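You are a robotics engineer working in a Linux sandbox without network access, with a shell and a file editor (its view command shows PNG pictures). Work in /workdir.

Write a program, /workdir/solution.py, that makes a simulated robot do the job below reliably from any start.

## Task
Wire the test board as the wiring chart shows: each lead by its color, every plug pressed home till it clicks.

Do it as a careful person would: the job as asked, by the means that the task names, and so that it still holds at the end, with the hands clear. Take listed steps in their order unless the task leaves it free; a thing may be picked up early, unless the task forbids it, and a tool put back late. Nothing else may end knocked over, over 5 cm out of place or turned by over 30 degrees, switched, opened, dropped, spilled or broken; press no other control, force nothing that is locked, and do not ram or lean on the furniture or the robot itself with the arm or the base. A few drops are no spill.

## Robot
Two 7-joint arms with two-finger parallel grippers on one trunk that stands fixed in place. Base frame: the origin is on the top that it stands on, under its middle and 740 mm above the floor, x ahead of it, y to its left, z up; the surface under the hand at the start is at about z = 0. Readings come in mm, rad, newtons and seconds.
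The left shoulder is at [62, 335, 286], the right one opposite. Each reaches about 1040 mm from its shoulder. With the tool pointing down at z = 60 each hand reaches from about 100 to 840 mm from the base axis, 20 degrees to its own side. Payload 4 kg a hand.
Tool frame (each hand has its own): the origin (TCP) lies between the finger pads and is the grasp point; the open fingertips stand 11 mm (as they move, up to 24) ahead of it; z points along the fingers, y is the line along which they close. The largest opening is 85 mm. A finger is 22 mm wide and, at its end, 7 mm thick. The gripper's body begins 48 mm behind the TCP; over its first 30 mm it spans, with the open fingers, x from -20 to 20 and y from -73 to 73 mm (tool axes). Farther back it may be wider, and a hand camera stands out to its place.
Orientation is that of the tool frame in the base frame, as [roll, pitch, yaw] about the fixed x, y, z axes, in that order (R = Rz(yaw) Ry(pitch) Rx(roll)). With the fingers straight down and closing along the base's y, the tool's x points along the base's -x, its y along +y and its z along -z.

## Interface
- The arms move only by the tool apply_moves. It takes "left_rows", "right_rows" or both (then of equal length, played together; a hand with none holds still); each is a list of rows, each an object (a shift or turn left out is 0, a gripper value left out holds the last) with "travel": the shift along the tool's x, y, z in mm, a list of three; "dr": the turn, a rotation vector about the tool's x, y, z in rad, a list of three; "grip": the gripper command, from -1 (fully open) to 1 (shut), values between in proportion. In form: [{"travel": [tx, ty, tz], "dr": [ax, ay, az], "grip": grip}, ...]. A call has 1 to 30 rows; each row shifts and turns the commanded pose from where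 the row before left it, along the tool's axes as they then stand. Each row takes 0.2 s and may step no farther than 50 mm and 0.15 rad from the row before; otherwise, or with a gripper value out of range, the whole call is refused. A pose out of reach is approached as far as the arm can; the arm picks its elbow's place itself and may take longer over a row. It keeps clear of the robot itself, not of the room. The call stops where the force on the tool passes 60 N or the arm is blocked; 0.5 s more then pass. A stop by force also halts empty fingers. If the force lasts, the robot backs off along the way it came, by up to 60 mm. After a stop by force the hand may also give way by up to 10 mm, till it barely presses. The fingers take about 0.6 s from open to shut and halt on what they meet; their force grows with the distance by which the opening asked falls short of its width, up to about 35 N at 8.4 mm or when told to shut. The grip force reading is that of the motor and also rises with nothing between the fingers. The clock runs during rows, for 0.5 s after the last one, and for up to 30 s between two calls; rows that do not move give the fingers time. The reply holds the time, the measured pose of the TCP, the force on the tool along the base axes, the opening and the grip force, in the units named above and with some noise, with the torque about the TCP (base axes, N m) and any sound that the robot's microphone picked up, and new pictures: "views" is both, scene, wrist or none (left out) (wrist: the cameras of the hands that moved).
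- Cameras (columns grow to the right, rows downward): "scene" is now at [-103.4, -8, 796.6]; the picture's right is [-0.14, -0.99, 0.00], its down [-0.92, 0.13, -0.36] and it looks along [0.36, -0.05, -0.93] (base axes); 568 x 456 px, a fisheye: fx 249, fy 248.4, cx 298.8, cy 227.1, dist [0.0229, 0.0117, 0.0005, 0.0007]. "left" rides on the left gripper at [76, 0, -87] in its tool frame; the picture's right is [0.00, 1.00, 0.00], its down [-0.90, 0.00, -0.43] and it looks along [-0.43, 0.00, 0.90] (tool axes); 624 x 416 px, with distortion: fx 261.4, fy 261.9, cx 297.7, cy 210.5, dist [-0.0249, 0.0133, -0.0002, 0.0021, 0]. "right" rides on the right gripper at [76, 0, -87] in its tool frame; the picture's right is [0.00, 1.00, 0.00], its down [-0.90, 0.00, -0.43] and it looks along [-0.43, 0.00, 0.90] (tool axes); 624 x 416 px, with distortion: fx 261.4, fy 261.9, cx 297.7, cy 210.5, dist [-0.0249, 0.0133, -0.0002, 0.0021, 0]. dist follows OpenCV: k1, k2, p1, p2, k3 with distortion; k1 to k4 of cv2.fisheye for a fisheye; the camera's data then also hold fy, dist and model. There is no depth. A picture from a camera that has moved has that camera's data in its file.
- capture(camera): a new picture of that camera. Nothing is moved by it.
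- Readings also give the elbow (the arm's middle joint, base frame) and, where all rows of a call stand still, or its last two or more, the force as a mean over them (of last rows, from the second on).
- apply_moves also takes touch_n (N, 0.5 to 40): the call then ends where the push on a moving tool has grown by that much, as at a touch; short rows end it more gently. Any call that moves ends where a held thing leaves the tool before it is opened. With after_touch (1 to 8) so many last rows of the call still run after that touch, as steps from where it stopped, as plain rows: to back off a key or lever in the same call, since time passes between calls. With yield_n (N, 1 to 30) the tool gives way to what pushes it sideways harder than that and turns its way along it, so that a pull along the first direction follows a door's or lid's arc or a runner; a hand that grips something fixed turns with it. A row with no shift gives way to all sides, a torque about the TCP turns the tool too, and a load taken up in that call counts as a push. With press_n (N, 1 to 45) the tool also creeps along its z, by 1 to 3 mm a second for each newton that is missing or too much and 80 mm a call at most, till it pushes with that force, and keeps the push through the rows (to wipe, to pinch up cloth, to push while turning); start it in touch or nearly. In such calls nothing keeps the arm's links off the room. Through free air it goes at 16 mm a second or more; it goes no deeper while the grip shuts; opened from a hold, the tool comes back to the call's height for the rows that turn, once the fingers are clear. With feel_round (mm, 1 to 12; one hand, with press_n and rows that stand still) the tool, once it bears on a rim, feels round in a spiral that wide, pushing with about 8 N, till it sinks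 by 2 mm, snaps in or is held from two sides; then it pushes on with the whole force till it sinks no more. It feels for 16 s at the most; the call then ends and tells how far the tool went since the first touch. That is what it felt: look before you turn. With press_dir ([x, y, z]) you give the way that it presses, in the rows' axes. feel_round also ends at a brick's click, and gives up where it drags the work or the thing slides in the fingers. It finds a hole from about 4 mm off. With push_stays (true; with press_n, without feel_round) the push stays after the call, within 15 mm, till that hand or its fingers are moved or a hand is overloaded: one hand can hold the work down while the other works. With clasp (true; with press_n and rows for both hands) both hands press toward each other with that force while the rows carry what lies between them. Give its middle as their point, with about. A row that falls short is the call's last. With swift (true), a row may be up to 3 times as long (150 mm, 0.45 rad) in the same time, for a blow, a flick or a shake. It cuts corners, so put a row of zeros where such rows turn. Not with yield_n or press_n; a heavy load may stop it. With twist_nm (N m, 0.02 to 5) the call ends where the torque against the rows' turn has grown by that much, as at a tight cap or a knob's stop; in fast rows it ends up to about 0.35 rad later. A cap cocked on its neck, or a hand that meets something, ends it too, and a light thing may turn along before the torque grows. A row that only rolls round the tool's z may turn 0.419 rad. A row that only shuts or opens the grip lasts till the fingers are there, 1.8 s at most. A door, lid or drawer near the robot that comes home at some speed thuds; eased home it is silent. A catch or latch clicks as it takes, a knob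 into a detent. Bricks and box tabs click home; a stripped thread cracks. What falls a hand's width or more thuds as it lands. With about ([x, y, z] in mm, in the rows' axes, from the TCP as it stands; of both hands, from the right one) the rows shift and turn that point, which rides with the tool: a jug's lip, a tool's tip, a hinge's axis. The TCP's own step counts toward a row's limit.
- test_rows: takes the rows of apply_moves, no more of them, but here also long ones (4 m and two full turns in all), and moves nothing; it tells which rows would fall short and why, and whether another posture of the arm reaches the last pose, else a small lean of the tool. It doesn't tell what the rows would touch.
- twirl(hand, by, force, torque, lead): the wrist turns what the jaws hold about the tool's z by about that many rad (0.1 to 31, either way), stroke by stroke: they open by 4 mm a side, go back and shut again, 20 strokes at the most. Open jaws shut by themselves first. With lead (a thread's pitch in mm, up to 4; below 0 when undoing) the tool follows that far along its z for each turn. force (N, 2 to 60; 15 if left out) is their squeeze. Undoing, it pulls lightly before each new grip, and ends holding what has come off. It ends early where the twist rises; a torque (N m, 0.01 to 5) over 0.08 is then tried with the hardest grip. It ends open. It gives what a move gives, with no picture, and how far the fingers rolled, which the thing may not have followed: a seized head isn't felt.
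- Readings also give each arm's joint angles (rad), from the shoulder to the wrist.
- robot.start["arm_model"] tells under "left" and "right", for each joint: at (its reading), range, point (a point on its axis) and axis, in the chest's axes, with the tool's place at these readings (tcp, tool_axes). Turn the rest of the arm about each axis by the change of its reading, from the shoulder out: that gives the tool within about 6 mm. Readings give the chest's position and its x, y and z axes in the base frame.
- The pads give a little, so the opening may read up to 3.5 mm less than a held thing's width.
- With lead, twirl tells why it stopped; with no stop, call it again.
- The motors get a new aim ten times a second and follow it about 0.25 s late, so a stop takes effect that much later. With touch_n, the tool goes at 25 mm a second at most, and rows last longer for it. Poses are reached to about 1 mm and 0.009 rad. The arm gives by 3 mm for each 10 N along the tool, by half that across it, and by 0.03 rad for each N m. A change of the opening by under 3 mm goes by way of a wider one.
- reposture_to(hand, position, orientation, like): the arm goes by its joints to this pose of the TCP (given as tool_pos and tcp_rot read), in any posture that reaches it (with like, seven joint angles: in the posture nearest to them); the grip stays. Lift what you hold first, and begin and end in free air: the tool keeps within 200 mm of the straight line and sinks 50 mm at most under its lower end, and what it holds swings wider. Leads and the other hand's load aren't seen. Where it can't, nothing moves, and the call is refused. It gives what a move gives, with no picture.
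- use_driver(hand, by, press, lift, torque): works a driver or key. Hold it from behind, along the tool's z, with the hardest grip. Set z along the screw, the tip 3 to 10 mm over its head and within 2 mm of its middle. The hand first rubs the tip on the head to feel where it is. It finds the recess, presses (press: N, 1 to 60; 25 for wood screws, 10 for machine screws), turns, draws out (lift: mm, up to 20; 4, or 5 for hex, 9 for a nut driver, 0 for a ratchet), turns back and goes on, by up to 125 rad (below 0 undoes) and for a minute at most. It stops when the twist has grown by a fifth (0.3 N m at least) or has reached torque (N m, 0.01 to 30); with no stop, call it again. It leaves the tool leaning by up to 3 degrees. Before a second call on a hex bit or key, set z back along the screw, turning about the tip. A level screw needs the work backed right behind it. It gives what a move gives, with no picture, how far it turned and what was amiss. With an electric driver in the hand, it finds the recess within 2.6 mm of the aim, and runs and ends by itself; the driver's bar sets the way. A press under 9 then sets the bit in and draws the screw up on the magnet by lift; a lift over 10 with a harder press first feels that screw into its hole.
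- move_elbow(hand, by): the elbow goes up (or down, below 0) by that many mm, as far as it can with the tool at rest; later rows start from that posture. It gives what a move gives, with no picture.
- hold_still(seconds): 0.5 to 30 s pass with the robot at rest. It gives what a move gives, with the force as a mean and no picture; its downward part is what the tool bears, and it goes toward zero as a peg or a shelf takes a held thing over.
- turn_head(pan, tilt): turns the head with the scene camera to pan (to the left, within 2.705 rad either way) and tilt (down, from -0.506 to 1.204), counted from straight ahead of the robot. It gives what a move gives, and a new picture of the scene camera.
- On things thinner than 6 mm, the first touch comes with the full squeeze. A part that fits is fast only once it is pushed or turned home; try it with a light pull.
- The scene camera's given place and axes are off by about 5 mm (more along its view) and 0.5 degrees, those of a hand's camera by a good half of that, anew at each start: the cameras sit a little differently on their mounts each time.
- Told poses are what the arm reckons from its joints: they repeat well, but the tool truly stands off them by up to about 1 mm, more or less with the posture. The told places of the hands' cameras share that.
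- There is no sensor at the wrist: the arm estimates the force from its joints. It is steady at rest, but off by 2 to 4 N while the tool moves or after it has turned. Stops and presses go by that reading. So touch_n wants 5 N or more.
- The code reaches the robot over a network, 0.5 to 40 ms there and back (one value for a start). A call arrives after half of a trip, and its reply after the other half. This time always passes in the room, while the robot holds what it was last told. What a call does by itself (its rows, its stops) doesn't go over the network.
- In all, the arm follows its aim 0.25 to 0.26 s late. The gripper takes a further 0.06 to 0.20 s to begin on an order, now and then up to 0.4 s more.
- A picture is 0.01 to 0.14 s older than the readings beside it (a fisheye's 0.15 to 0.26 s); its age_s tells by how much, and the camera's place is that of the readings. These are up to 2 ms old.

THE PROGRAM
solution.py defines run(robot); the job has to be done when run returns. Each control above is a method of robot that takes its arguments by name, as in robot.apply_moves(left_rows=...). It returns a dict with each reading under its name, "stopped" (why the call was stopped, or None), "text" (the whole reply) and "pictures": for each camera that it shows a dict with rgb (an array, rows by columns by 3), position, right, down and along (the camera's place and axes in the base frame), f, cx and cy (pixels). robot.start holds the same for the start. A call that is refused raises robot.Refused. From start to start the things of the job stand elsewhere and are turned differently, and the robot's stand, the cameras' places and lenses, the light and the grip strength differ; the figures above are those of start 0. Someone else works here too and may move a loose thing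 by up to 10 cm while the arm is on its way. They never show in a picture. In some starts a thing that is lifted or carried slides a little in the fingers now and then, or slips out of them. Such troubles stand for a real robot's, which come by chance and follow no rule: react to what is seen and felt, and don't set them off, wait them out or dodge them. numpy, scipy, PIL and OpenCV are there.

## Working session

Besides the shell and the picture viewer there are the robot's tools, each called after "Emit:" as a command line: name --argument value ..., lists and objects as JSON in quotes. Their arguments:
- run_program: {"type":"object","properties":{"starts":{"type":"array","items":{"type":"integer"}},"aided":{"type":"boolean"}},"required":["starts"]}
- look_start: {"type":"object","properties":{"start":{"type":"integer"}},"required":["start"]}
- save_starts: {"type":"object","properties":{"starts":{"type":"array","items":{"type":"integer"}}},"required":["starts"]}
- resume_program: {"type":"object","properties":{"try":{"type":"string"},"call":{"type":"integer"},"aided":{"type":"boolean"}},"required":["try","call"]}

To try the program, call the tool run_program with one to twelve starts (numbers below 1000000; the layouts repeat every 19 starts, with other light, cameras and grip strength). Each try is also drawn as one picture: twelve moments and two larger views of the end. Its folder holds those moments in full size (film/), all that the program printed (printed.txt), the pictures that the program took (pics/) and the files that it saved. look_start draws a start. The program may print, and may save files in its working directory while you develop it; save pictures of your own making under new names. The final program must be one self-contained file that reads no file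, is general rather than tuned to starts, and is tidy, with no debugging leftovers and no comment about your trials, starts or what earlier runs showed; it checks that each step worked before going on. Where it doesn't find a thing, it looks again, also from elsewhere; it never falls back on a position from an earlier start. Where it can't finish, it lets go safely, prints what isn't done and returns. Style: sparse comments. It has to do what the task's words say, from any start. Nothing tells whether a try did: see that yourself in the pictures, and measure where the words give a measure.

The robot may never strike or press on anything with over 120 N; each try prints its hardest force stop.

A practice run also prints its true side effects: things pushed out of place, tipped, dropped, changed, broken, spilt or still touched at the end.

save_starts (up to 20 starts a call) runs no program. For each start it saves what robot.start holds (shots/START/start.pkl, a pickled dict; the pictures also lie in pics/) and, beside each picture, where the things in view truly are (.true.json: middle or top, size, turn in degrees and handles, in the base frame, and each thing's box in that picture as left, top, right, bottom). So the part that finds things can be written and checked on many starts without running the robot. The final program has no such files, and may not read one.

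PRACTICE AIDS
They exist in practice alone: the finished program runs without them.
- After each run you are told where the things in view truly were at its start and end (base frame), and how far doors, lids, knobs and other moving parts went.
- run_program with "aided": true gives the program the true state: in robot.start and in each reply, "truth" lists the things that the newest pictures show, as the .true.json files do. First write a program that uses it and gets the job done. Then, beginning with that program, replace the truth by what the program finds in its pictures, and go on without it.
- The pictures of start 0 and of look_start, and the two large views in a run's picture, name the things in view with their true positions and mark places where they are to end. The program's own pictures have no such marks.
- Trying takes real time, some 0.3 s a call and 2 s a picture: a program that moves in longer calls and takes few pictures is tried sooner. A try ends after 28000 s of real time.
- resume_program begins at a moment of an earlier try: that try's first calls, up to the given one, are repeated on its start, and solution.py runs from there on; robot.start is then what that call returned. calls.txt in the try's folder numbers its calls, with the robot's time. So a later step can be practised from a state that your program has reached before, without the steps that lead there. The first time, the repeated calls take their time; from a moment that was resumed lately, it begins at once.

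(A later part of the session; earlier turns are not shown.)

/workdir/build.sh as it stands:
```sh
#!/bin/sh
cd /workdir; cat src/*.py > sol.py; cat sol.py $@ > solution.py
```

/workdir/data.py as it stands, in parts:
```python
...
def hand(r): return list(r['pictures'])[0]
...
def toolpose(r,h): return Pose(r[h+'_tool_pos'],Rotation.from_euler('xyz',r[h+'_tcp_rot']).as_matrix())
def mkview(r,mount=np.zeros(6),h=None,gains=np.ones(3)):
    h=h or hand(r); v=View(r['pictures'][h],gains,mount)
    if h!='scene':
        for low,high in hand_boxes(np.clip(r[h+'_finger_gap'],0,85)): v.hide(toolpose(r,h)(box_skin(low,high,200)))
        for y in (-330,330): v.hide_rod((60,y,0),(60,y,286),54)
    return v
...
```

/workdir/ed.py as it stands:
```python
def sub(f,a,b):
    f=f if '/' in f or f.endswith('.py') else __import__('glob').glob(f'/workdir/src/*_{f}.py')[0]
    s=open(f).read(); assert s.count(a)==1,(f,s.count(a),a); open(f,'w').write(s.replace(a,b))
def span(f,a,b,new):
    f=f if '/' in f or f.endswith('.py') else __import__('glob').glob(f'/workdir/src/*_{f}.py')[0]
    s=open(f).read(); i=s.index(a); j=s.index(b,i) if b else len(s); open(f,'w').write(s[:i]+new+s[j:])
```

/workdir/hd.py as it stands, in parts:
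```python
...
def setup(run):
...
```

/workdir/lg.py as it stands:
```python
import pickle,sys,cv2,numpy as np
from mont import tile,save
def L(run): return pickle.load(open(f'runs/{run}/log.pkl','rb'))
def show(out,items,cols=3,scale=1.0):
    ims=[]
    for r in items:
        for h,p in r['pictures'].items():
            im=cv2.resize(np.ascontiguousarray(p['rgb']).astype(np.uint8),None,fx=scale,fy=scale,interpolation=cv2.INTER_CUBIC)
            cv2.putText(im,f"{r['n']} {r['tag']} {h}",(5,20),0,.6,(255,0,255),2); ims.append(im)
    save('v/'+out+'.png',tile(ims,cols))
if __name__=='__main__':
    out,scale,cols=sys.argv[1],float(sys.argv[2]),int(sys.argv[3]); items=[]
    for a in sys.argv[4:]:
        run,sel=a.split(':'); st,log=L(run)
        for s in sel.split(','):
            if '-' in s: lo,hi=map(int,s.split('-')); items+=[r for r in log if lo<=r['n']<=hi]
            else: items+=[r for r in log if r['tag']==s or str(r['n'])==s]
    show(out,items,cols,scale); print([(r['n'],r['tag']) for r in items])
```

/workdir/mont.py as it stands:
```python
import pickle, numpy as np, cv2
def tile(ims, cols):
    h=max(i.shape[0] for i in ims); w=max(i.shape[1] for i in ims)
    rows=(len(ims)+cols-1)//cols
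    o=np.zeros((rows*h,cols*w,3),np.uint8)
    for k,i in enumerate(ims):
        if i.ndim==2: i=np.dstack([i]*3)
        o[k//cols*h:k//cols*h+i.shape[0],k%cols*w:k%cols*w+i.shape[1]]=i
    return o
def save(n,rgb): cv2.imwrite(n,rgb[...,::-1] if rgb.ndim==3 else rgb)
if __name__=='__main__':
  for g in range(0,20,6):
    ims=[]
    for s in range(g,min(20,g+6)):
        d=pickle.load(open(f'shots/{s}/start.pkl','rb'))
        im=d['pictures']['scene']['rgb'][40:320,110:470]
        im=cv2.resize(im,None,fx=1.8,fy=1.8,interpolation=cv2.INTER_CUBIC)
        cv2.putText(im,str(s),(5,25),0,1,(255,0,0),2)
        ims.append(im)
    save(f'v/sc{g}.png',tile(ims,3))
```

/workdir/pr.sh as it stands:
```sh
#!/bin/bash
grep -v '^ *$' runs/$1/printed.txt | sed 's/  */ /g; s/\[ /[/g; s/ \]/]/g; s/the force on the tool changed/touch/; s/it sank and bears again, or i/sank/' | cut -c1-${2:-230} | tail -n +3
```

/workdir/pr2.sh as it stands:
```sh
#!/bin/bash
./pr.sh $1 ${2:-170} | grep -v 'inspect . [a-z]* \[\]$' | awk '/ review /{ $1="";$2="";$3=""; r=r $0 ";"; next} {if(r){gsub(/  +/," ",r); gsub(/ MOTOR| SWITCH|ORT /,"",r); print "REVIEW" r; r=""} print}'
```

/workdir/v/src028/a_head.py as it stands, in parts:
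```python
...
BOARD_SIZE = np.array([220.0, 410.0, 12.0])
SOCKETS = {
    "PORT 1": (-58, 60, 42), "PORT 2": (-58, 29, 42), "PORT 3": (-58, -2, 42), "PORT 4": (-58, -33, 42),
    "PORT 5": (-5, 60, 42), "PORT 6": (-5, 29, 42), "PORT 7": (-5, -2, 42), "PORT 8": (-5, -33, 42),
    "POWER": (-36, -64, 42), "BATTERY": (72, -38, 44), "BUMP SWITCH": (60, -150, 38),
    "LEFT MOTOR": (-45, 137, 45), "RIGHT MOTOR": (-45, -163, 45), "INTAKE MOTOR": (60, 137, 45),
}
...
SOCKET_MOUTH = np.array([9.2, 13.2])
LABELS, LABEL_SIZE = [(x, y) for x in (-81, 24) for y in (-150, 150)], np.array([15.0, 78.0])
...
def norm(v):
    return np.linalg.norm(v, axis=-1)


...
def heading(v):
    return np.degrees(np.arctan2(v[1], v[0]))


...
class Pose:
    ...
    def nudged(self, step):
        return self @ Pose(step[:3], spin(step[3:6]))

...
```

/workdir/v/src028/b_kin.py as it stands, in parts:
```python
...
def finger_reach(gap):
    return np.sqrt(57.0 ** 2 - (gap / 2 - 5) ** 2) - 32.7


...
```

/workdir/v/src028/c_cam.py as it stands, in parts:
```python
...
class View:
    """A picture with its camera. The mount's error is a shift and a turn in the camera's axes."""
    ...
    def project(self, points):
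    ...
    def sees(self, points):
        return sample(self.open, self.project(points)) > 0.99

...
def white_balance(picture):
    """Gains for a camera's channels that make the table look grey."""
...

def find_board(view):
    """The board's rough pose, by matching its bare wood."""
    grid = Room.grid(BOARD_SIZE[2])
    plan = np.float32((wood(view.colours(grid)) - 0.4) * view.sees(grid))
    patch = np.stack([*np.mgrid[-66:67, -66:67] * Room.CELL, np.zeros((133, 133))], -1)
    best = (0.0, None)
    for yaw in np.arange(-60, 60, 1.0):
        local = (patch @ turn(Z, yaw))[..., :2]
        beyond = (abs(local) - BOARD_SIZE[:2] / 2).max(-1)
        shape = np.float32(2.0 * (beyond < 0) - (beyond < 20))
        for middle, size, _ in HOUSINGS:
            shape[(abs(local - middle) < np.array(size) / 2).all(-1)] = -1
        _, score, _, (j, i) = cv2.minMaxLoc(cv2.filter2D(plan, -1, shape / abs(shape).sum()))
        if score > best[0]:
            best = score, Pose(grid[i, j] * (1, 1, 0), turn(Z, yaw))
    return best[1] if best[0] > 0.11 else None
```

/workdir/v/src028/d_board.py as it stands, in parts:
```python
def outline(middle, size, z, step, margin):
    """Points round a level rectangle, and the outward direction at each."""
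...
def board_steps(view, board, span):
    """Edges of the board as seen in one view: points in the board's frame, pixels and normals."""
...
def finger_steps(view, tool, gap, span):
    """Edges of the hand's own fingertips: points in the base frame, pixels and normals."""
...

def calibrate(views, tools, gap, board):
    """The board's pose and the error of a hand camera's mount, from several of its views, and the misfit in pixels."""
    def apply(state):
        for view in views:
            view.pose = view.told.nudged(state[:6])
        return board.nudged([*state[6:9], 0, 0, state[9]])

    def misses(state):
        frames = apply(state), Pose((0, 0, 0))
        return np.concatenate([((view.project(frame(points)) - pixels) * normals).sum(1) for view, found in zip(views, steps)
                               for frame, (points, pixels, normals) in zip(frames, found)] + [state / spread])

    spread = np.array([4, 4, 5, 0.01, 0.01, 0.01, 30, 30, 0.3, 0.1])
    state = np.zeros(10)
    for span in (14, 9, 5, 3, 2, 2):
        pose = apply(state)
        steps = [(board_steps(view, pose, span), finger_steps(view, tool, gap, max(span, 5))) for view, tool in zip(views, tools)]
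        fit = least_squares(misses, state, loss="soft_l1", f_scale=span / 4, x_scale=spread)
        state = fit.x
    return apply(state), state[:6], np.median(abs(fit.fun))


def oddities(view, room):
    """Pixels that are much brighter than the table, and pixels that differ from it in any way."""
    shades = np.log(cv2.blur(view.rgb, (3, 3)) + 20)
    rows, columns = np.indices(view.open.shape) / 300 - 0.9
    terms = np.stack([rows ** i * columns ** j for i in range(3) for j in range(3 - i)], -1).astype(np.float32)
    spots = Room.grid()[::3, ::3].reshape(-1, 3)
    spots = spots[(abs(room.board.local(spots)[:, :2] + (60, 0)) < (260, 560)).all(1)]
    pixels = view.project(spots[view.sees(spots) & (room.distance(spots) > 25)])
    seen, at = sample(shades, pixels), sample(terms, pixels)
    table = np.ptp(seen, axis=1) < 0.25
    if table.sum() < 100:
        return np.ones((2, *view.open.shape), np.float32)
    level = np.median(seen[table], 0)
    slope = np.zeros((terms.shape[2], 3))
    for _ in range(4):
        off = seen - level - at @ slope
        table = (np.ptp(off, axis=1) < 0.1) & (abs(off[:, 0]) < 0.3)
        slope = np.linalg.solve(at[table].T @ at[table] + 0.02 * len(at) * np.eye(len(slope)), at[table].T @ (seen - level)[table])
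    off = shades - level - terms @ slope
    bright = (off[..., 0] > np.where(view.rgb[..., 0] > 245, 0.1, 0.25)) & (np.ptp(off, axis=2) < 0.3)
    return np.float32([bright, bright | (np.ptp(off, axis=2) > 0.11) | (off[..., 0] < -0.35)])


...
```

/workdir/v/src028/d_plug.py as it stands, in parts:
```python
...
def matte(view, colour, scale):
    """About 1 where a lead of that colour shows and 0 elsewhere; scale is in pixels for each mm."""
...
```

```bash
cd /workdir && for s in 42 94; do ./pr2.sh 028_start$s | head -12 | cut -c1-420; done; ./pr2.sh 028_start91 | grep -B9 -A3 '114 N' | cut -c1-330; python3 lg.py a 0.5 6 028_start42:1-70
```

```text
[146 #59] inspect r red ['0.96 [174. -193.6 7.] h23 [0. -0. 1.]', '0.96 [157.6 -154.9 7.] h23 [0. -0. 1.]']
[146 #59] over red {'green'}
[166 #68] inspect l blue ['0.65 [169.2 408.3 10.8] h-24 [0.4 -0. 0.9]', '0.64 [150.8 370.8 6.1] h-22 [0. 0. 1.]']
[184 #77] inspect l blue ['0.39 [166. 413.1 7.5] h-23 [-0. 0.1 1.]', '0.33 [142.1 379.5 8.7] h-24 [0.1 0.1 1.]']
[231 #102] search blue [[148.0, 381.0, 8.0], [164.0, 418.0, 8.0]]
[249 #110] inspect l blue ['0.65 [169.5 408.1 10.5] h-24 [0.3 -0. 0.9]', '0.63 [151.4 370.7 6.] h-22 [0. 0. 1.]']
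[266 #119] inspect l blue ['0.35 [159.4 416.3 9.3] h-22 [-0.1 0.1 1.]', '0.34 [142.4 379.2 8.5] h-22 [-0. 0.1 1.]']
The blue lead: no loose plug of it is to be seen.
[333 #152] search blue [[142.0, 403.0, 8.0], [140.0, 377.0, 8.0], [163.0, 423.0, 8.0]]
[353 #160] inspect l blue ['0.64 [167.8 408.5 9.3] h-24 [0.2 0. 1.]', '0.57 [149.9 370.9 6.7] h-23 [-0. 0. 1.]']
[366 #167] inspect l blue ['0.47 [160.5 387.1 37.6] h-26 [-0. -0.4 0.9]']
[370 #169] inspect l blue ['0.32 [147.9 376.7 7.8] h-25 [0. 0.1 1.]', '0.29 [164.7 414. 7.9] h-24 [0. 0.1 1.]']
[145 #57] inspect r red ['0.97 [170.2 -244.1 6.8] h-6 [0. 0. 1.]', '0.95 [166.2 -286.1 6.8] h-6 [0. -0. 1.]']
[145 #57] plans ['POWER r 1.8 (46, 1.3) 32 cr0.0/30', 'POWER r 1.9 (46, 1.3) 32 cr0.0/30']
([0.2 -0.4 0.4] 0.99)[150 #60] hover 0.00 [170.5 -244.6 7.2] h-6 [-0. -0. 1.] ([170.0, -245.0, 7.0], -5.0, 90)
([0. -0.1 0.2] 0.99)[151 #61] hover 0.00 [170.5 -244.7 7.4] h-5 [0. -0. 1.] ([170.0, -245.0, 7.0], -5.0, 90)
([0.4 -0.1 0.2] 1.00)[153 #63] hover 0.00 [170.9 -244.8 7.6] h-5 [0. -0. 1.] ([170.0, -245.0, 7.0], -5.0, 90)
[159 #67] held gap 15.9 [-4.9 0. 21.5] 45.0 tilt 91 true [-5.3 -0.5 21.9] 90 -95.0
[168 #69] station [-25.7 -82.6 71.1] -90 w0.0
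 [-0.9 -5.4 -3.] 12.2 lag 2.2 [-1.6 -7.7 -1.] 12.2 lag 1.6[180 #78] held gap 15.9 [-7.3 0. 20.4] 5.0 tilt 30 true [-8.6 -0.1 19.6] 31 180.0
[184 #81] held gap 15.9 [-7.3 0. 20.4] 5.0 tilt 0 true [-8.6 -0.5 20.1] 1 180.0
[186 #83] held gap 15.9 [-7.7 0. 20.4] 7.5 tilt 2 true [-9.5 -0.4 20.2] 1 179.0
[189 #85] push [0.1 -0.3 4.2] [0.2 -0.7 -2.] None touch
[191 #86] push [0.1 -0.5 -0.7] [-1.7 -5. 19.6] snap 
([-0. 0.2 0.2] 0.95)[878 #470] hover 0.00 [204.2 50.2 12.9] h67 [-0.3 0.3 0.9] ([203.0, 49.0, 12.0], 60.0, 72)
([0.1 0. 0.] 0.98)[880 #471] hover 0.00 [204.3 50.2 12.9] h67 [-0.3 0.3 0.9] ([203.0, 49.0, 12.0], 60.0, 72)
([-0.1 -0.2 -0.2] 0.97)[882 #473] hover 0.00 [204.2 50. 12.8] h67 [-0.3 0.3 0.9] ([203.0, 49.0, 12.0], 60.0, 72)
[884 #474] regrip [np.float64(22.0), np.float64(-22.0)] 20.1
The green lead: the hand has no room at the plug.
[902 #485] inspect l green ['0.96 [204.6 49.6 12.8] h68 [-0.3 0.3 0.9]']
[902 #485] plans ['PORT 3 l 7.9 (22, 1.3) 32 cr0.0/30', 'PORT 3 r 8.6 (22, 1.3) 32 cr0.0/30']
[902 #485] tow left 0.8 [204.6 49.6 32.1] 30 [0. 0. -1.] [0.2 -0.2 -0.6]
([-0.1 0.1 0.1] 0.97)The green lead: the fingers closed on more than its lead.
!! [958 #509] apply_moves stopped in row 3 (right hand): the force on the tool passed its limit at 114 N (the readings are from after the stop); the commanded pose is now
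The green lead: the plug slipped out of the fingers.
REVIEW BATTERY 0.65 2.2; POWER 0.71 -2.0; P2 0.90 0.5; LEFT 0.83 1.0; RIGHT 0.00 4.0; P5 0.92 1.0; INTAKE 0.91 0.0; P8 0.41 -2.0; BUMP 0.02 4.0; BUMP* 0.17 9.5;
[1046 #556] search white [[375.0, -100.0, 20.0], [424.0, 141.0, 23.0], [528.0, 280.0, 7.0], [375.0, -71.0, 21.0]]
[(8, ''), (9, ''), (11, ''), (14, ''), (16, ''), (19, ''), (21, ''), (23, ''), (25, ''), (30, ''), (32, ''), (34, ''), (36, ''), (38, ''), (40, ''), (42, ''), (44, ''), (46, ''), (48, ''), (50, 'survey'), (56, 'inspect'), (59, 'inspect'), (65, 'inspect'), (68, 'inspect'), (70, 'inspect')]
```

View /workdir/v/a.png

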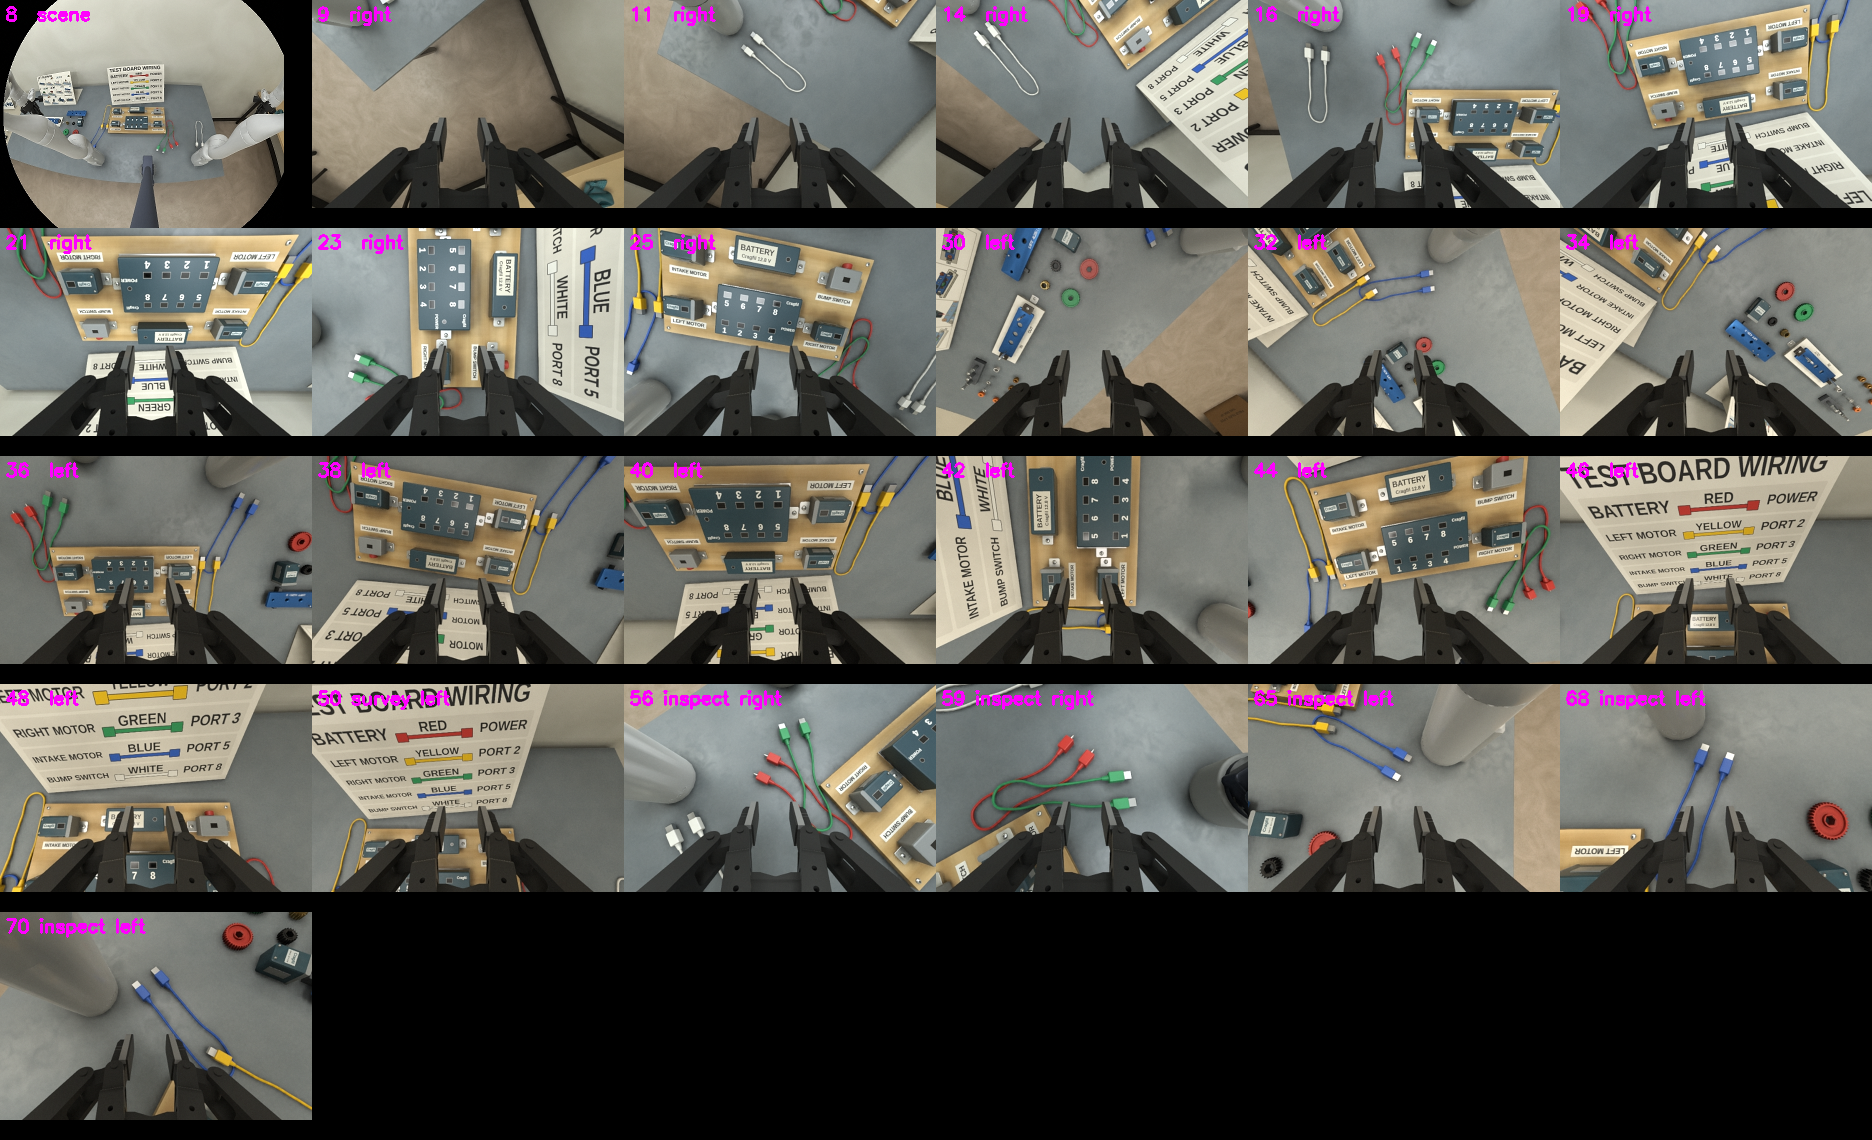

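```bash
cd /workdir && cat > t27.py <<'E'
from hd import *
import glob
from multiprocessing import Pool
def f(run):
    job,log,V=setup(run); out=[]
    p=log[0]['pictures']['scene']; b0=find_board(View(p,white_balance(p)))
    for a in job.arms:
        h=a.hand; rs=[r for r in log if hand(r)==h][4:8]
        vs=[mkview(r,gains=a.gains) for r in rs]
        b,m,e=calibrate(vs,[toolpose(r,h) for r in rs],rs[0][h+'_finger_gap'],b0)
        out.append((run,h,b.p,m,e,a.board.p,a.mount))
    return out
if __name__=='__main__':
    runs=[d[5:] for d in sorted(glob.glob('runs/01[78]_*')+glob.glob('runs/028_*')) if d[5:]!='018_start29']
    R=Pool(2).map(f,runs,1); S=np.array([1,1,1,1000,1000,1000])
    print(np.percentile([np.r_[abs(r[3])*S,100*r[4],norm(r[2]-r[5])] for x in R for r in x],[50,90,100],axis=0))
    for l,r in R:
        if norm(l[2]-r[2])>3.2 or max(l[4],r[4])>float(sys.argv[1]) or l[0][-2:] in ('42','94'): print(l[0],*[(x[2],x[3]*S,round(x[4],2)) for x in (l,r)])
E
python3 t27.py 0.4 | sed 's/array//g; s/np.float64//g'
```

```text
[[ 1.3  1.4  2.4  2.8  2.7  2.8 60.8  0. ]
 [ 2.8  4.2  6.3  6.2  5.9  8.  73.8  0.1]
 [ 5.   5.2  9.9  9.2 19.2 50.5 81.5  0.3]]
017_start0 (([360.8, -19. ,  -0. ]), ([2.7, 3.3, 1. , 7. , 1.3, 2.5]), (0.72)) (([359.1, -20.4,   1. ]), ([ 0.8,  3.1, -1.7,  4.6, -0.6, -6.9]), (0.59))
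017_start11 (([359.6,  30.1,  -0.3]), ([ 0.9,  0.6,  0.2,  0. , -3.8,  4.9]), (0.63)) (([359.8,  28.8,   0.5]), ([ 0.5,  0.9, -3.1,  2.2, -2.7, -2.6]), (0.79))
017_start13 (([359.7,  80.8,  -0.1]), ([-1.9,  1.3, -6.3,  3.3,  3.9,  1.5]), (0.56)) (([360.9,  79.6,  -0.1]), ([ 2.4,  3.1, -0.7, -6.2,  5.8,  4.3]), (0.62))
017_start15 (([359.5,  79.5,   1.1]), ([ 1.1,  0.8, -4.4,  1. , -3.6, -3.4]), (0.5)) (([360.7,  81.3,   0.4]), ([ 1.3, -0.1, -6.9, -2.8,  5.9,  0.6]), (0.57))
017_start16 (([359.6,  80.2,  -0.1]), ([ 0.3,  0. ,  1.8,  2.7, -0.8,  5.7]), (0.54)) (([360.9,  79. ,  -0. ]), ([-1.1, -1.6,  4.3, -3. , -7.6,  5.2]), (0.6))
017_start17 (([360.1,  79.9,   1.1]), ([-0.4,  2.5, -2.5, -0.8,  3.4, -2.8]), (0.55)) (([359.4,  81.3,   0.7]), ([ 0.6,  3.4,  8.4, -1.6,  0.8,  6.6]), (0.61))
017_start18 (([359.3,  79.5,   0.2]), ([ 2. ,  1.4, -2.9, -1.6, -7. ,  9.1]), (0.54)) (([361.3,  80.2,   1.2]), ([ 2.1,  1.3,  3.3, -1.2,  3.1,  5.3]), (0.6))
017_start21 (([359.5, -18.6,   0.3]), ([-1.6,  1.1, -5. ,  0.3,  0. ,  2.6]), (0.66)) (([358.5, -20. ,   2.2]), ([ 0.3,  1. , -1. , -2.1,  5.1, -0.8]), (0.6))
017_start24 (([358.9,  80.1,  -0.3]), ([ 0.3,  0.4, -8.1,  1.8,  3.4,  7.2]), (0.62)) (([359.7,  79.3,   1.3]), ([-1.6,  1.1,  1. ,  5.7,  4.9, -2.3]), (0.61))
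017_start26 (([359.4, -18.9,   0.2]), ([1.8, 0.4, 2.3, 0.8, 2. , 0.5]), (0.55)) (([359.8, -20.6,   0.2]), ([-1.2,  4.2, -5.9, -2.1,  2.6, -7.3]), (0.68))
017_start4 (([359.1,  79.1,   0.9]), ([ 3.5,  0.4, -4.9,  2.8,  1.4, -1.4]), (0.59)) (([359.8,  80.6,   0.8]), ([-5. ,  0.8, -0.5, -1.5, -1.2,  1.6]), (0.77))
017_start9 (([309.9, -69.8,  -0.3]), ([ 4.7, -1.7,  0.1, -0.2,  1.7,  0.7]), (0.59)) (([309.7, -70.9,  -0.2]), ([-0.1,  1.9,  0.6,  4.3, -0.6,  2.7]), (0.71))
018_start19 (([361.1, -21.4,   0.1]), ([ 1.2, -0.1, -0.7,  6.2, -3.3, 11.2]), (0.72)) (([360. , -18.2,  -0. ]), ([ 2.7,  1.1, -1. ,  4.4,  5.3, -0.1]), (0.58))
018_start20 (([360.3, -18.6,   0.6]), ([ 1.6,  0.6, -0.4, -3.6,  6. , -2.4]), (0.6)) (([359.1, -20.8,   0.2]), ([-2.9,  2.5,  6.1,  3.7,  4.2, -7.3]), (0.55))
018_start22 (([359.2, -19. ,   0.1]), ([ 1.5,  0.5, -0.7, -0.3, -7.6,  0.3]), (0.6)) (([359.5, -20.8,   0.9]), ([-1.4,  0.7,  3.6, -0.2,  1.8, -0.9]), (0.74))
018_start23 (([359.7,  80.4,   0. ]), ([-0.3,  0.5, -4.7, -0.1,  5.5, -0.1]), (0.73)) (([358.7,  79. ,   1.2]), ([-0.7,  1.1, -3.4,  1.4,  2.9,  0.2]), (0.73))
018_start25 (([258.8, -71.6,  -0.1]), ([ 1.2,  2.8,  2.4,  4.4, -3.7,  1. ]), (0.69)) (([261. , -71.8,   0.1]), ([-0.7, -1.4, -1.2, -4. ,  3.4,  4.6]), (0.56))
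018_start27 (([358.9,  80.2,   0.4]), ([ 2.7,  3.3,  1.4, -3.1, -0.2,  7.8]), (0.52)) (([360.6,  80.7,  -0.8]), ([-0.4,  4.2,  1.3, -4.7,  0.9, -4. ]), (0.7))
018_start28 (([310.5, -69.1,   0.1]), ([ 3.5, -0.7, -2.9,  5.4, -1.8, -7.3]), (0.61)) (([308.8, -70.8,   1.5]), ([1.3, 4. , 1.6, 3.3, 1.5, 4.2]), (0.68))
018_start31 (([360. ,  79.8,  -0.1]), ([ 1.4,  2. , -4. ,  2.5,  4.7, -0.6]), (0.57)) (([360.8,  81.9,   0.5]), ([-1.6,  3.4,  1.1,  2.1, 11.4,  0.8]), (0.57))
018_start33 (([359.3, -19.9,   0.1]), ([ 2.2, -0.3,  0.1,  7.4, -4.2,  0.4]), (0.52)) (([359.9, -20.4,   0.9]), ([-0.4,  1.1, -1.5,  4.3, -3.3, -1.2]), (0.71))
018_start44 (([258.9, -69.1,   1.1]), ([-0.1,  3.2,  0. , -1.7,  0.6,  1.5]), (0.61)) (([260.6, -70.6,   0.7]), ([-1.8,  0.3, -6.4, -0.8, -3.7, 10.2]), (0.66))
018_start45 (([360.4, -20.6,  -0. ]), ([ 2. , -1.5, -3.8,  7.4, -0.4,  3.5]), (0.55)) (([360.1, -18.4,   0.5]), ([ 0.3,  4.9, -5.3,  2.3,  0.6,  0.9]), (0.63))
028_start117 (([359.8, -21. ,   0.8]), ([ 1.8,  5.2, -7.1, -1.2, -0.8,  0.6]), (0.58)) (([361.3, -18.9,  -0.1]), ([ 1. , -0.1,  6.1, -2.6, -0.5, 11.8]), (0.59))
028_start27 (([358.6,  80.3,   0. ]), ([ 3.1,  3.2,  1.5, -3.1, -0.7,  7.9]), (0.51)) (([360.5,  80.6,  -0.5]), ([-0.3,  4.4,  1. , -4.5,  0.3, -3.5]), (0.68))
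028_start29 (([360.5,  79.6,  -0. ]), ([-0.7,  1.7, -6.9,  6.1, -3.6,  6.7]), (0.56)) (([358.9,  80.5,   1.6]), ([2. , 0.3, 1.4, 5. , 4.7, 3.6]), (0.54))
028_start39 (([360.3, -19.5,   0.2]), ([-1.2,  1.9,  3.8, -5.3, -3.2, -0.1]), (0.74)) (([358.7, -21.1,   1.5]), ([ 0.8,  1.2, -9.9,  5.1, -0.8,  4.3]), (0.82))
028_start41 (([360.9, -20.7,   0.8]), ([ 1.9, -0.5, -2.3,  3.6, -2.2,  1.5]), (0.56)) (([360. , -19.4,   0.8]), ([ 0.9,  2.2,  0.5, -0.6, -4.2,  7.1]), (0.74))
028_start42 (([367.5,  83.4,   0.5]), ([  3.4,   5.1,   2.4,  -8.2, -19.2,  50.5]), (0.74)) (([359.8,  80.9,   0.9]), ([-1.9,  2.1, -4.3,  0.5,  2. , -0.8]), (0.69))
028_start47 (([308.1, -69.5,   0.2]), ([ 2.3,  4.9, -3.5,  4.4, 10.3, -2.2]), (0.59)) (([311.2, -71. ,  -0.1]), ([-0.4,  3.4, -3.6, -5.5, -3.1, -0.5]), (0.63))
028_start50 (([359.3,  80.6,   0.4]), ([-0.1,  3.6, -5.3,  1.1, -0.6,  1.6]), (0.54)) (([360.5,  79.4,   0.7]), ([-0.7,  4.4, -0.4, -6.5,  4.5,  1.5]), (0.64))
028_start63 (([258.8, -69.5,  -2.1]), ([-1.3,  0.2, -1. ,  2.6,  0.5, -3.5]), (0.7)) (([260.6, -70.6,  -0.3]), ([-2.7, -1.3,  1.9, -9.2,  2.7, -3.5]), (0.59))
028_start69 (([360.4,  81. ,   0.1]), ([-0.7,  0.5, -0.9,  1. ,  1.2,  6.5]), (0.58)) (([359.4,  78.6,  -0.3]), ([ -0.1,  -1.8,   2.5,  -1.2,   0.8, -10.1]), (0.54))
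028_start91 (([360.2,  79.6,   0.1]), ([ 1.6,  2.1, -1.1,  1.7,  0.5, -1.7]), (0.62)) (([359.8,  80.6,  -0.1]), ([-0.2, -1.3, -1.3, -5.6, -2.6,  4.9]), (0.68))
028_start94 (([360.5,  79.4,   0.1]), ([-1.5,  3. , -2.7,  3.4,  0.5,  2.3]), (0.64)) (([360.1,  81.3,   0.3]), ([ 2.1,  3.1, -3.4,  2.4,  2.3,  9.2]), (0.75))
```

```bash
cd /workdir && cat > t28.py <<'E'
from hd import *
def overlay(vs,tools,gap,b):
    ims=[]
    for v,T in zip(vs,tools):
        im=cv2.resize(np.uint8(v.rgb),None,fx=1.5,fy=1.5)
        P=[b(outline((0,0),BOARD_SIZE[:2],12,8,0)[0])]+[b(outline(m,LABEL_SIZE,12,5,0)[0]) for m in LABELS]+[b(outline(a[:2],SOCKET_MOUTH,a[2],4,0)[0]) for a in SOCKETS.values()]
        P+=[T([(-11, side * gap / 2, z) for side in (1, -1) for z in (6, 12, 18)]+[(8.5, side * (gap / 2 + y), finger_reach(gap)) for side in (1, -1) for y in (1.5, 3.5, 5.5)])]
        for p in v.project(np.concatenate(P)): cv2.circle(im,tuple(np.int32((p+.5)*1.5)),1,(255,0,0),-1)
        ims.append(im)
    save('v/a.png',tile(ims,2))
if __name__=='__main__':
    job,log,V=setup('028_start42'); rs=[r for r in log if hand(r)=='left'][4:8]
    overlay([V(r) for r in rs],[toolpose(r,'left') for r in rs],32,job.left.board)
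    print({k:v for k,v in rs[0]['pictures']['left'].items() if k!='rgb'}, job.left.eye, job.right.eye)
E
python3 t28.py
```

```text
{'position': array([343.3, 130.3, 329.9]), 'right': array([-0.2,  1. , -0. ]), 'down': array([0.9, 0.2, 0.3]), 'along': array([ 0.3,  0. , -1. ]), 'f': 261.4, 'cx': 297.7, 'cy': 210.5, 'fy': 261.9, 'dist': array([-0.,  0., -0.,  0.,  0.]), 'model': 'radial', 'age_s': 0.045} [ 76.3  -0.4 -86. ] [ 76.1   0.9 -86.4]
```

View /workdir/v/a.png

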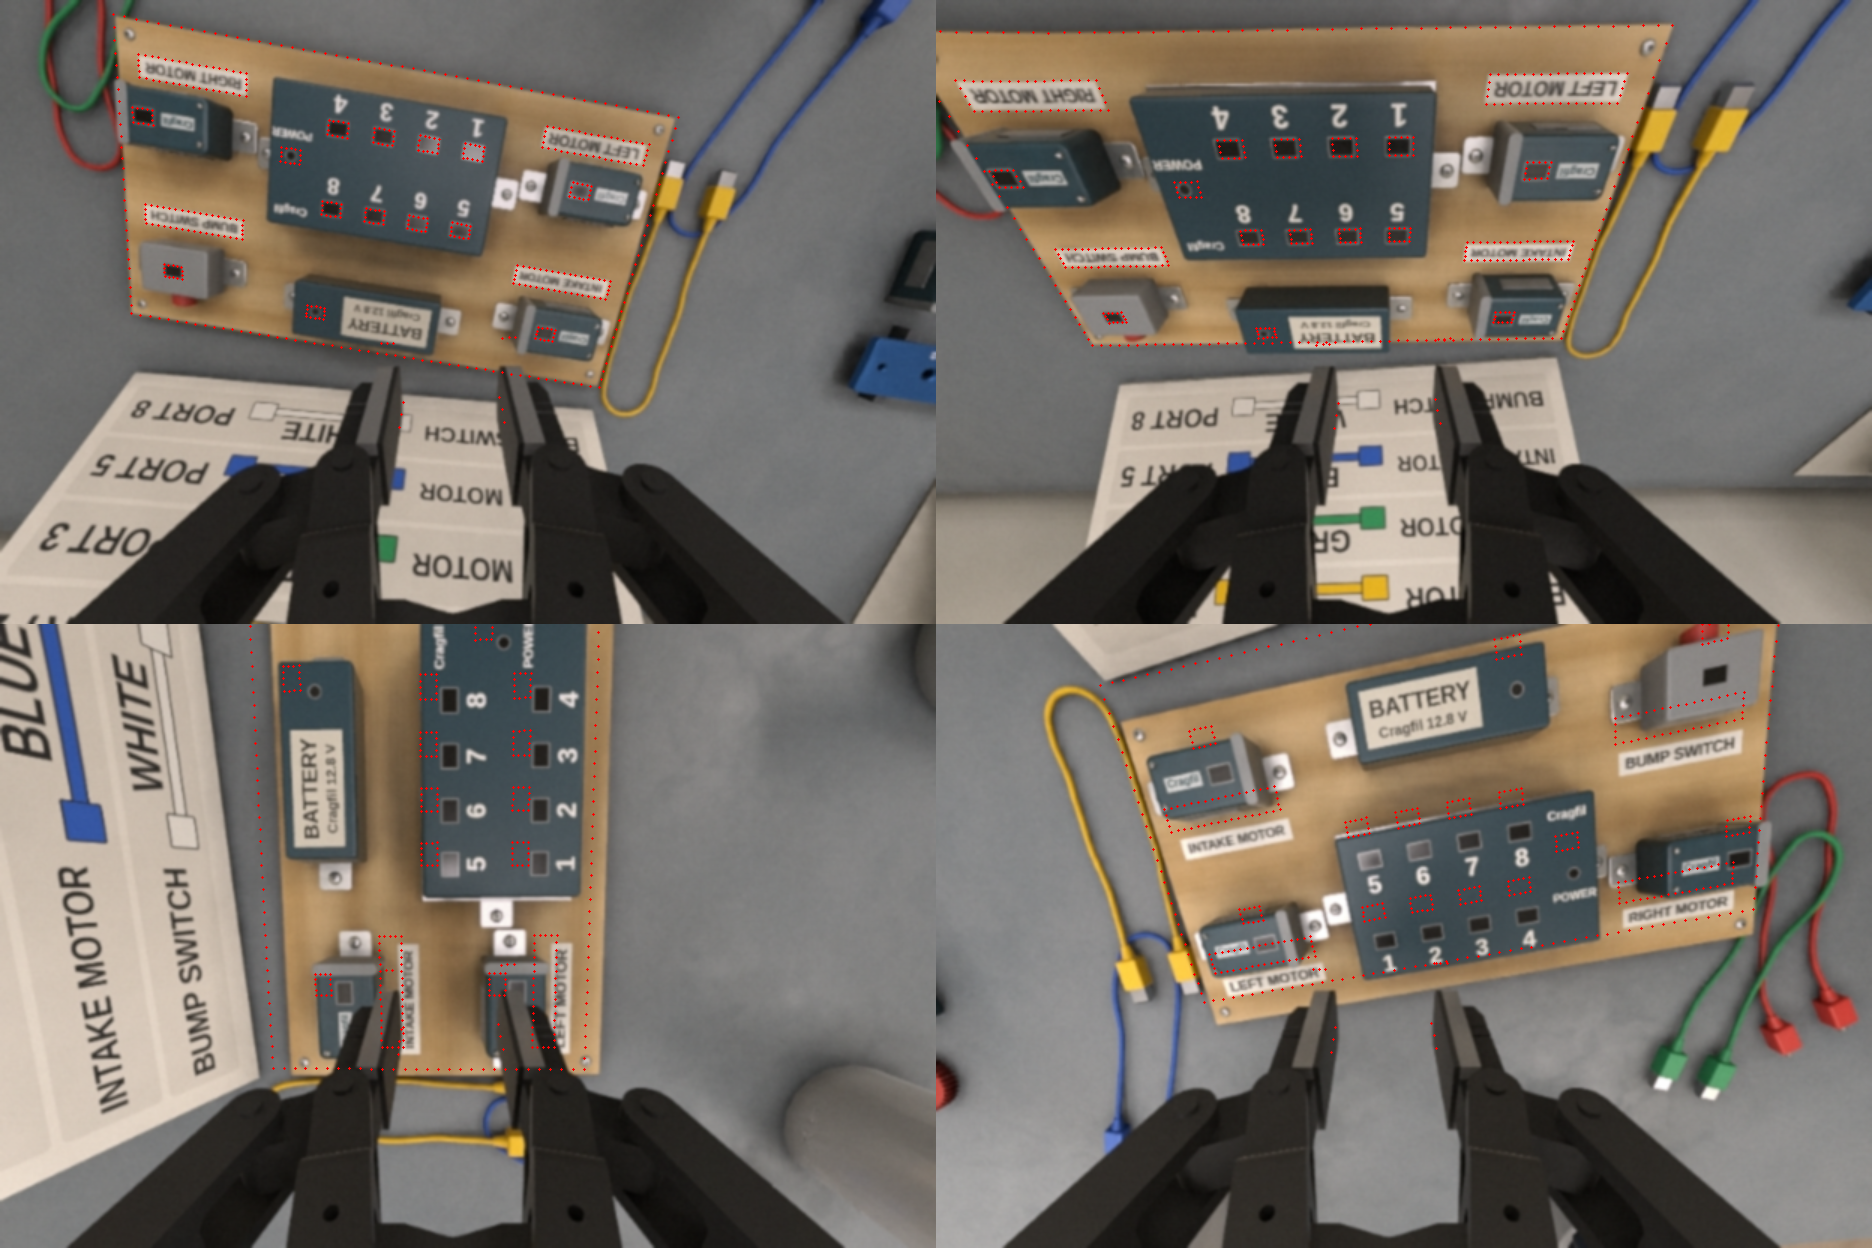

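```bash
cd /workdir && python3 - <<'E'
from ed import *
sub('cam','''def find_board(view):''','''def find_board(view, yaws=range(-60, 60)):''')
sub('cam','''    for yaw in np.arange(-60, 60, 1.0):''','''    for yaw in yaws:''')
span('board','def calibrate(','def oddities','''def rough_steps(view, board):
    """The like of board_steps, from a match of the whole board, which needs no close first guess."""
    found = find_board(view, heading(board.R[:, 0]) + np.arange(-10, 11))
    points = np.repeat(list(SOCKETS.values()), 2, 0) * (1, 1, 0) + BOARD_SIZE * Z
    seen = view.sees((found or board)(points)) & bool(found)
    return points[seen], view.project((found or board)(points))[seen], np.tile(np.eye(2), (len(SOCKETS), 1))[seen]


def calibrate(views, tools, gap, board):
    """The board's pose and the error of a hand camera's mount, from several of its views,
    and how many edge points fit in the worst of them."""
    def apply(state):
        for view in views:
            view.pose = view.told.nudged(state[:6])
        return board.nudged([*state[6:9], 0, 0, state[9]])

    def misses(state):
        frames = apply(state), Pose((0, 0, 0))
        return [((view.project(frame(points)) - pixels) * normals).sum(1)
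                for view, found in zip(views, steps) for frame, (points, pixels, normals) in zip(frames, found)]

    spread = np.array([4, 4, 5, 0.01, 0.01, 0.01, 30, 30, 0.3, 0.1])
    state, steps = np.zeros(10), [[rough_steps(view, board)] for view in views]
    for span in (None, 12, 8, 5, 3, 2, 2):
        if span:
            pose = apply(state)
            steps = [(board_steps(view, pose, span), finger_steps(view, tool, gap, max(span, 5))) for view, tool in zip(views, tools)]
        state = least_squares(lambda state: np.concatenate(misses(state) + [state / spread]), state,
                              loss="soft_l1", f_scale=(span or 12) / 4, x_scale=spread).x
    return apply(state), state[:6], min((abs(miss) < 1).sum() for miss in misses(state)[::2])


''')
sub('t27.py',"max(l[4],r[4])>float(sys.argv[1])","min(l[4],r[4])<float(sys.argv[1])")
sub('t27.py',"100*r[4],norm(r[2]-r[5])] for x in R for r in x],[50,90,100]","r[4],norm(r[2]-r[5])] for x in R for r in x],[0,10,50,90,98,100]")
sub('t27.py',">3.2",">3.8")
E
./build.sh dbg.py; python3 t27.py 85 | sed 's/array//g; s/np.float64//g'
```

```text
[[  0.1   0.    0.    0.    0.1   0.   72.    0. ]
 [  0.3   0.3   0.5   0.4   0.5   0.4  99.4   0. ]
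 [  1.3   1.5   2.3   2.6   2.6   2.7 122.    0. ]
 [  2.8   4.    6.3   6.1   5.8   7.9 164.1   0.1]
 [  4.3   4.9   8.3   7.4   9.2  10.9 172.    0.2]
 [  5.    5.2   9.9   9.2  11.4  11.8 176.    8.3]]
017_start4 (([359.1,  79.1,   0.9]), ([ 3.6,  0.4, -4.9,  2.9,  1.3, -1.3]), np.int64(140)) (([359.8,  80.6,   0.8]), ([-5. ,  0.8, -0.5, -1.5, -1.1,  1.5]), np.int64(75))
018_start22 (([359.2, -19. ,   0.1]), ([ 1.4,  0.5, -0.7, -0.3, -7.4,  0.1]), np.int64(127)) (([359.5, -20.8,   0.9]), ([-1.4,  0.7,  3.6, -0.3,  1.7, -0.7]), np.int64(72))
018_start33 (([359.3, -19.9,   0.1]), ([ 2.2, -0.3,  0.2,  7.4, -4.2,  0.4]), np.int64(163)) (([359.9, -20.4,   0.9]), ([-0.4,  1.1, -1.5,  4.3, -3.3, -1.1]), np.int64(82))
028_start39 (([360.3, -19.5,   0.2]), ([-1.3,  1.9,  3.8, -5.4, -3.2,  0.4]), np.int64(107)) (([358.8, -21.1,   1.5]), ([ 0.8,  1.1, -9.9,  4.7, -1.1,  5.8]), np.int64(77))
028_start42 (([359.9,  80.1,  -0.2]), ([-0.3, -2.2, -1.3, -0.2,  0.4,  0. ]), np.int64(171)) (([359.8,  80.9,   0.9]), ([-1.9,  2.1, -4.3,  0.4,  2. , -0.8]), np.int64(122))
028_start94 (([360.4,  79.4,   0.1]), ([-1.5,  3. , -2.7,  3.4,  0.5,  2.3]), np.int64(168)) (([360.1,  81.3,   0.3]), ([ 2.1,  3.2, -3.5,  2.5,  2.2,  9.5]), np.int64(101))
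```

```bash
cd /workdir && ./pr2.sh 028_start94 | grep 'inspect l blue' | head -8 | cut -c1-200; cat > t29.py <<'E'
from hd import *
job,log,V=setup(sys.argv[1]); c=sys.argv[2]; ims=[]
for r in log:
    if any(int(s.split('-')[0])<=r['n']<=int(s.split('-')[-1]) for s in sys.argv[3].split(',')):
        v=V(r); m=matte(v,c,v.focal[0]/v.pose.p[2])
        ims+=[np.uint8(r['pictures'][hand(r)]['rgb']),np.uint8(v.rgb),np.uint8(np.clip(m,0,1)*255)[...,None].repeat(3,2)]
save('v/a.png',tile(ims[:9],3))
E
python3 t29.py 028_start94 blue 135-150
```

```text
[1151 #613] inspect l blue ['0.46 [198.2 372.8 7.2] h1 [0. -0. 1.]', '0.37 [199.4 414.8 7.8] h1 [0.1 -0. 1.]']
[1258 #665] inspect l blue ['0.32 [192.9 414.7 8.2] h1 [0.1 -0.1 1.]']
[2451 #1220] inspect l blue ['0.44 [192.1 414.7 8.] h1 [0.1 -0. 1.]', '0.37 [194.5 372.6 8.1] h1 [0.1 0. 1.]']
[2552 #1269] inspect l blue ['0.41 [198. 372.8 7.4] h1 [0. 0. 1.]']
[2652 #1317] inspect l blue ['0.36 [194. 373.1 8.2] h0 [0.1 -0. 1.]', '0.34 [192.8 414.8 7.5] h1 [0. -0. 1.]']
[2994 #1493] inspect l blue ['0.65 [185.5 372.4 7.1] h0 [0. -0. 1.]', '0.45 [199.6 372.9 7.] h1 [0. 0. 1.]', '0.42 [199.6 415. 7.4] h1 [0.1 -0. 1.]']
[3102 #1547] inspect l blue ['0.33 [192.6 414.6 8.2] h1 [0.1 -0. 1.]', '0.33 [192.6 372.7 8.2] h1 [0.1 0. 1.]']
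```

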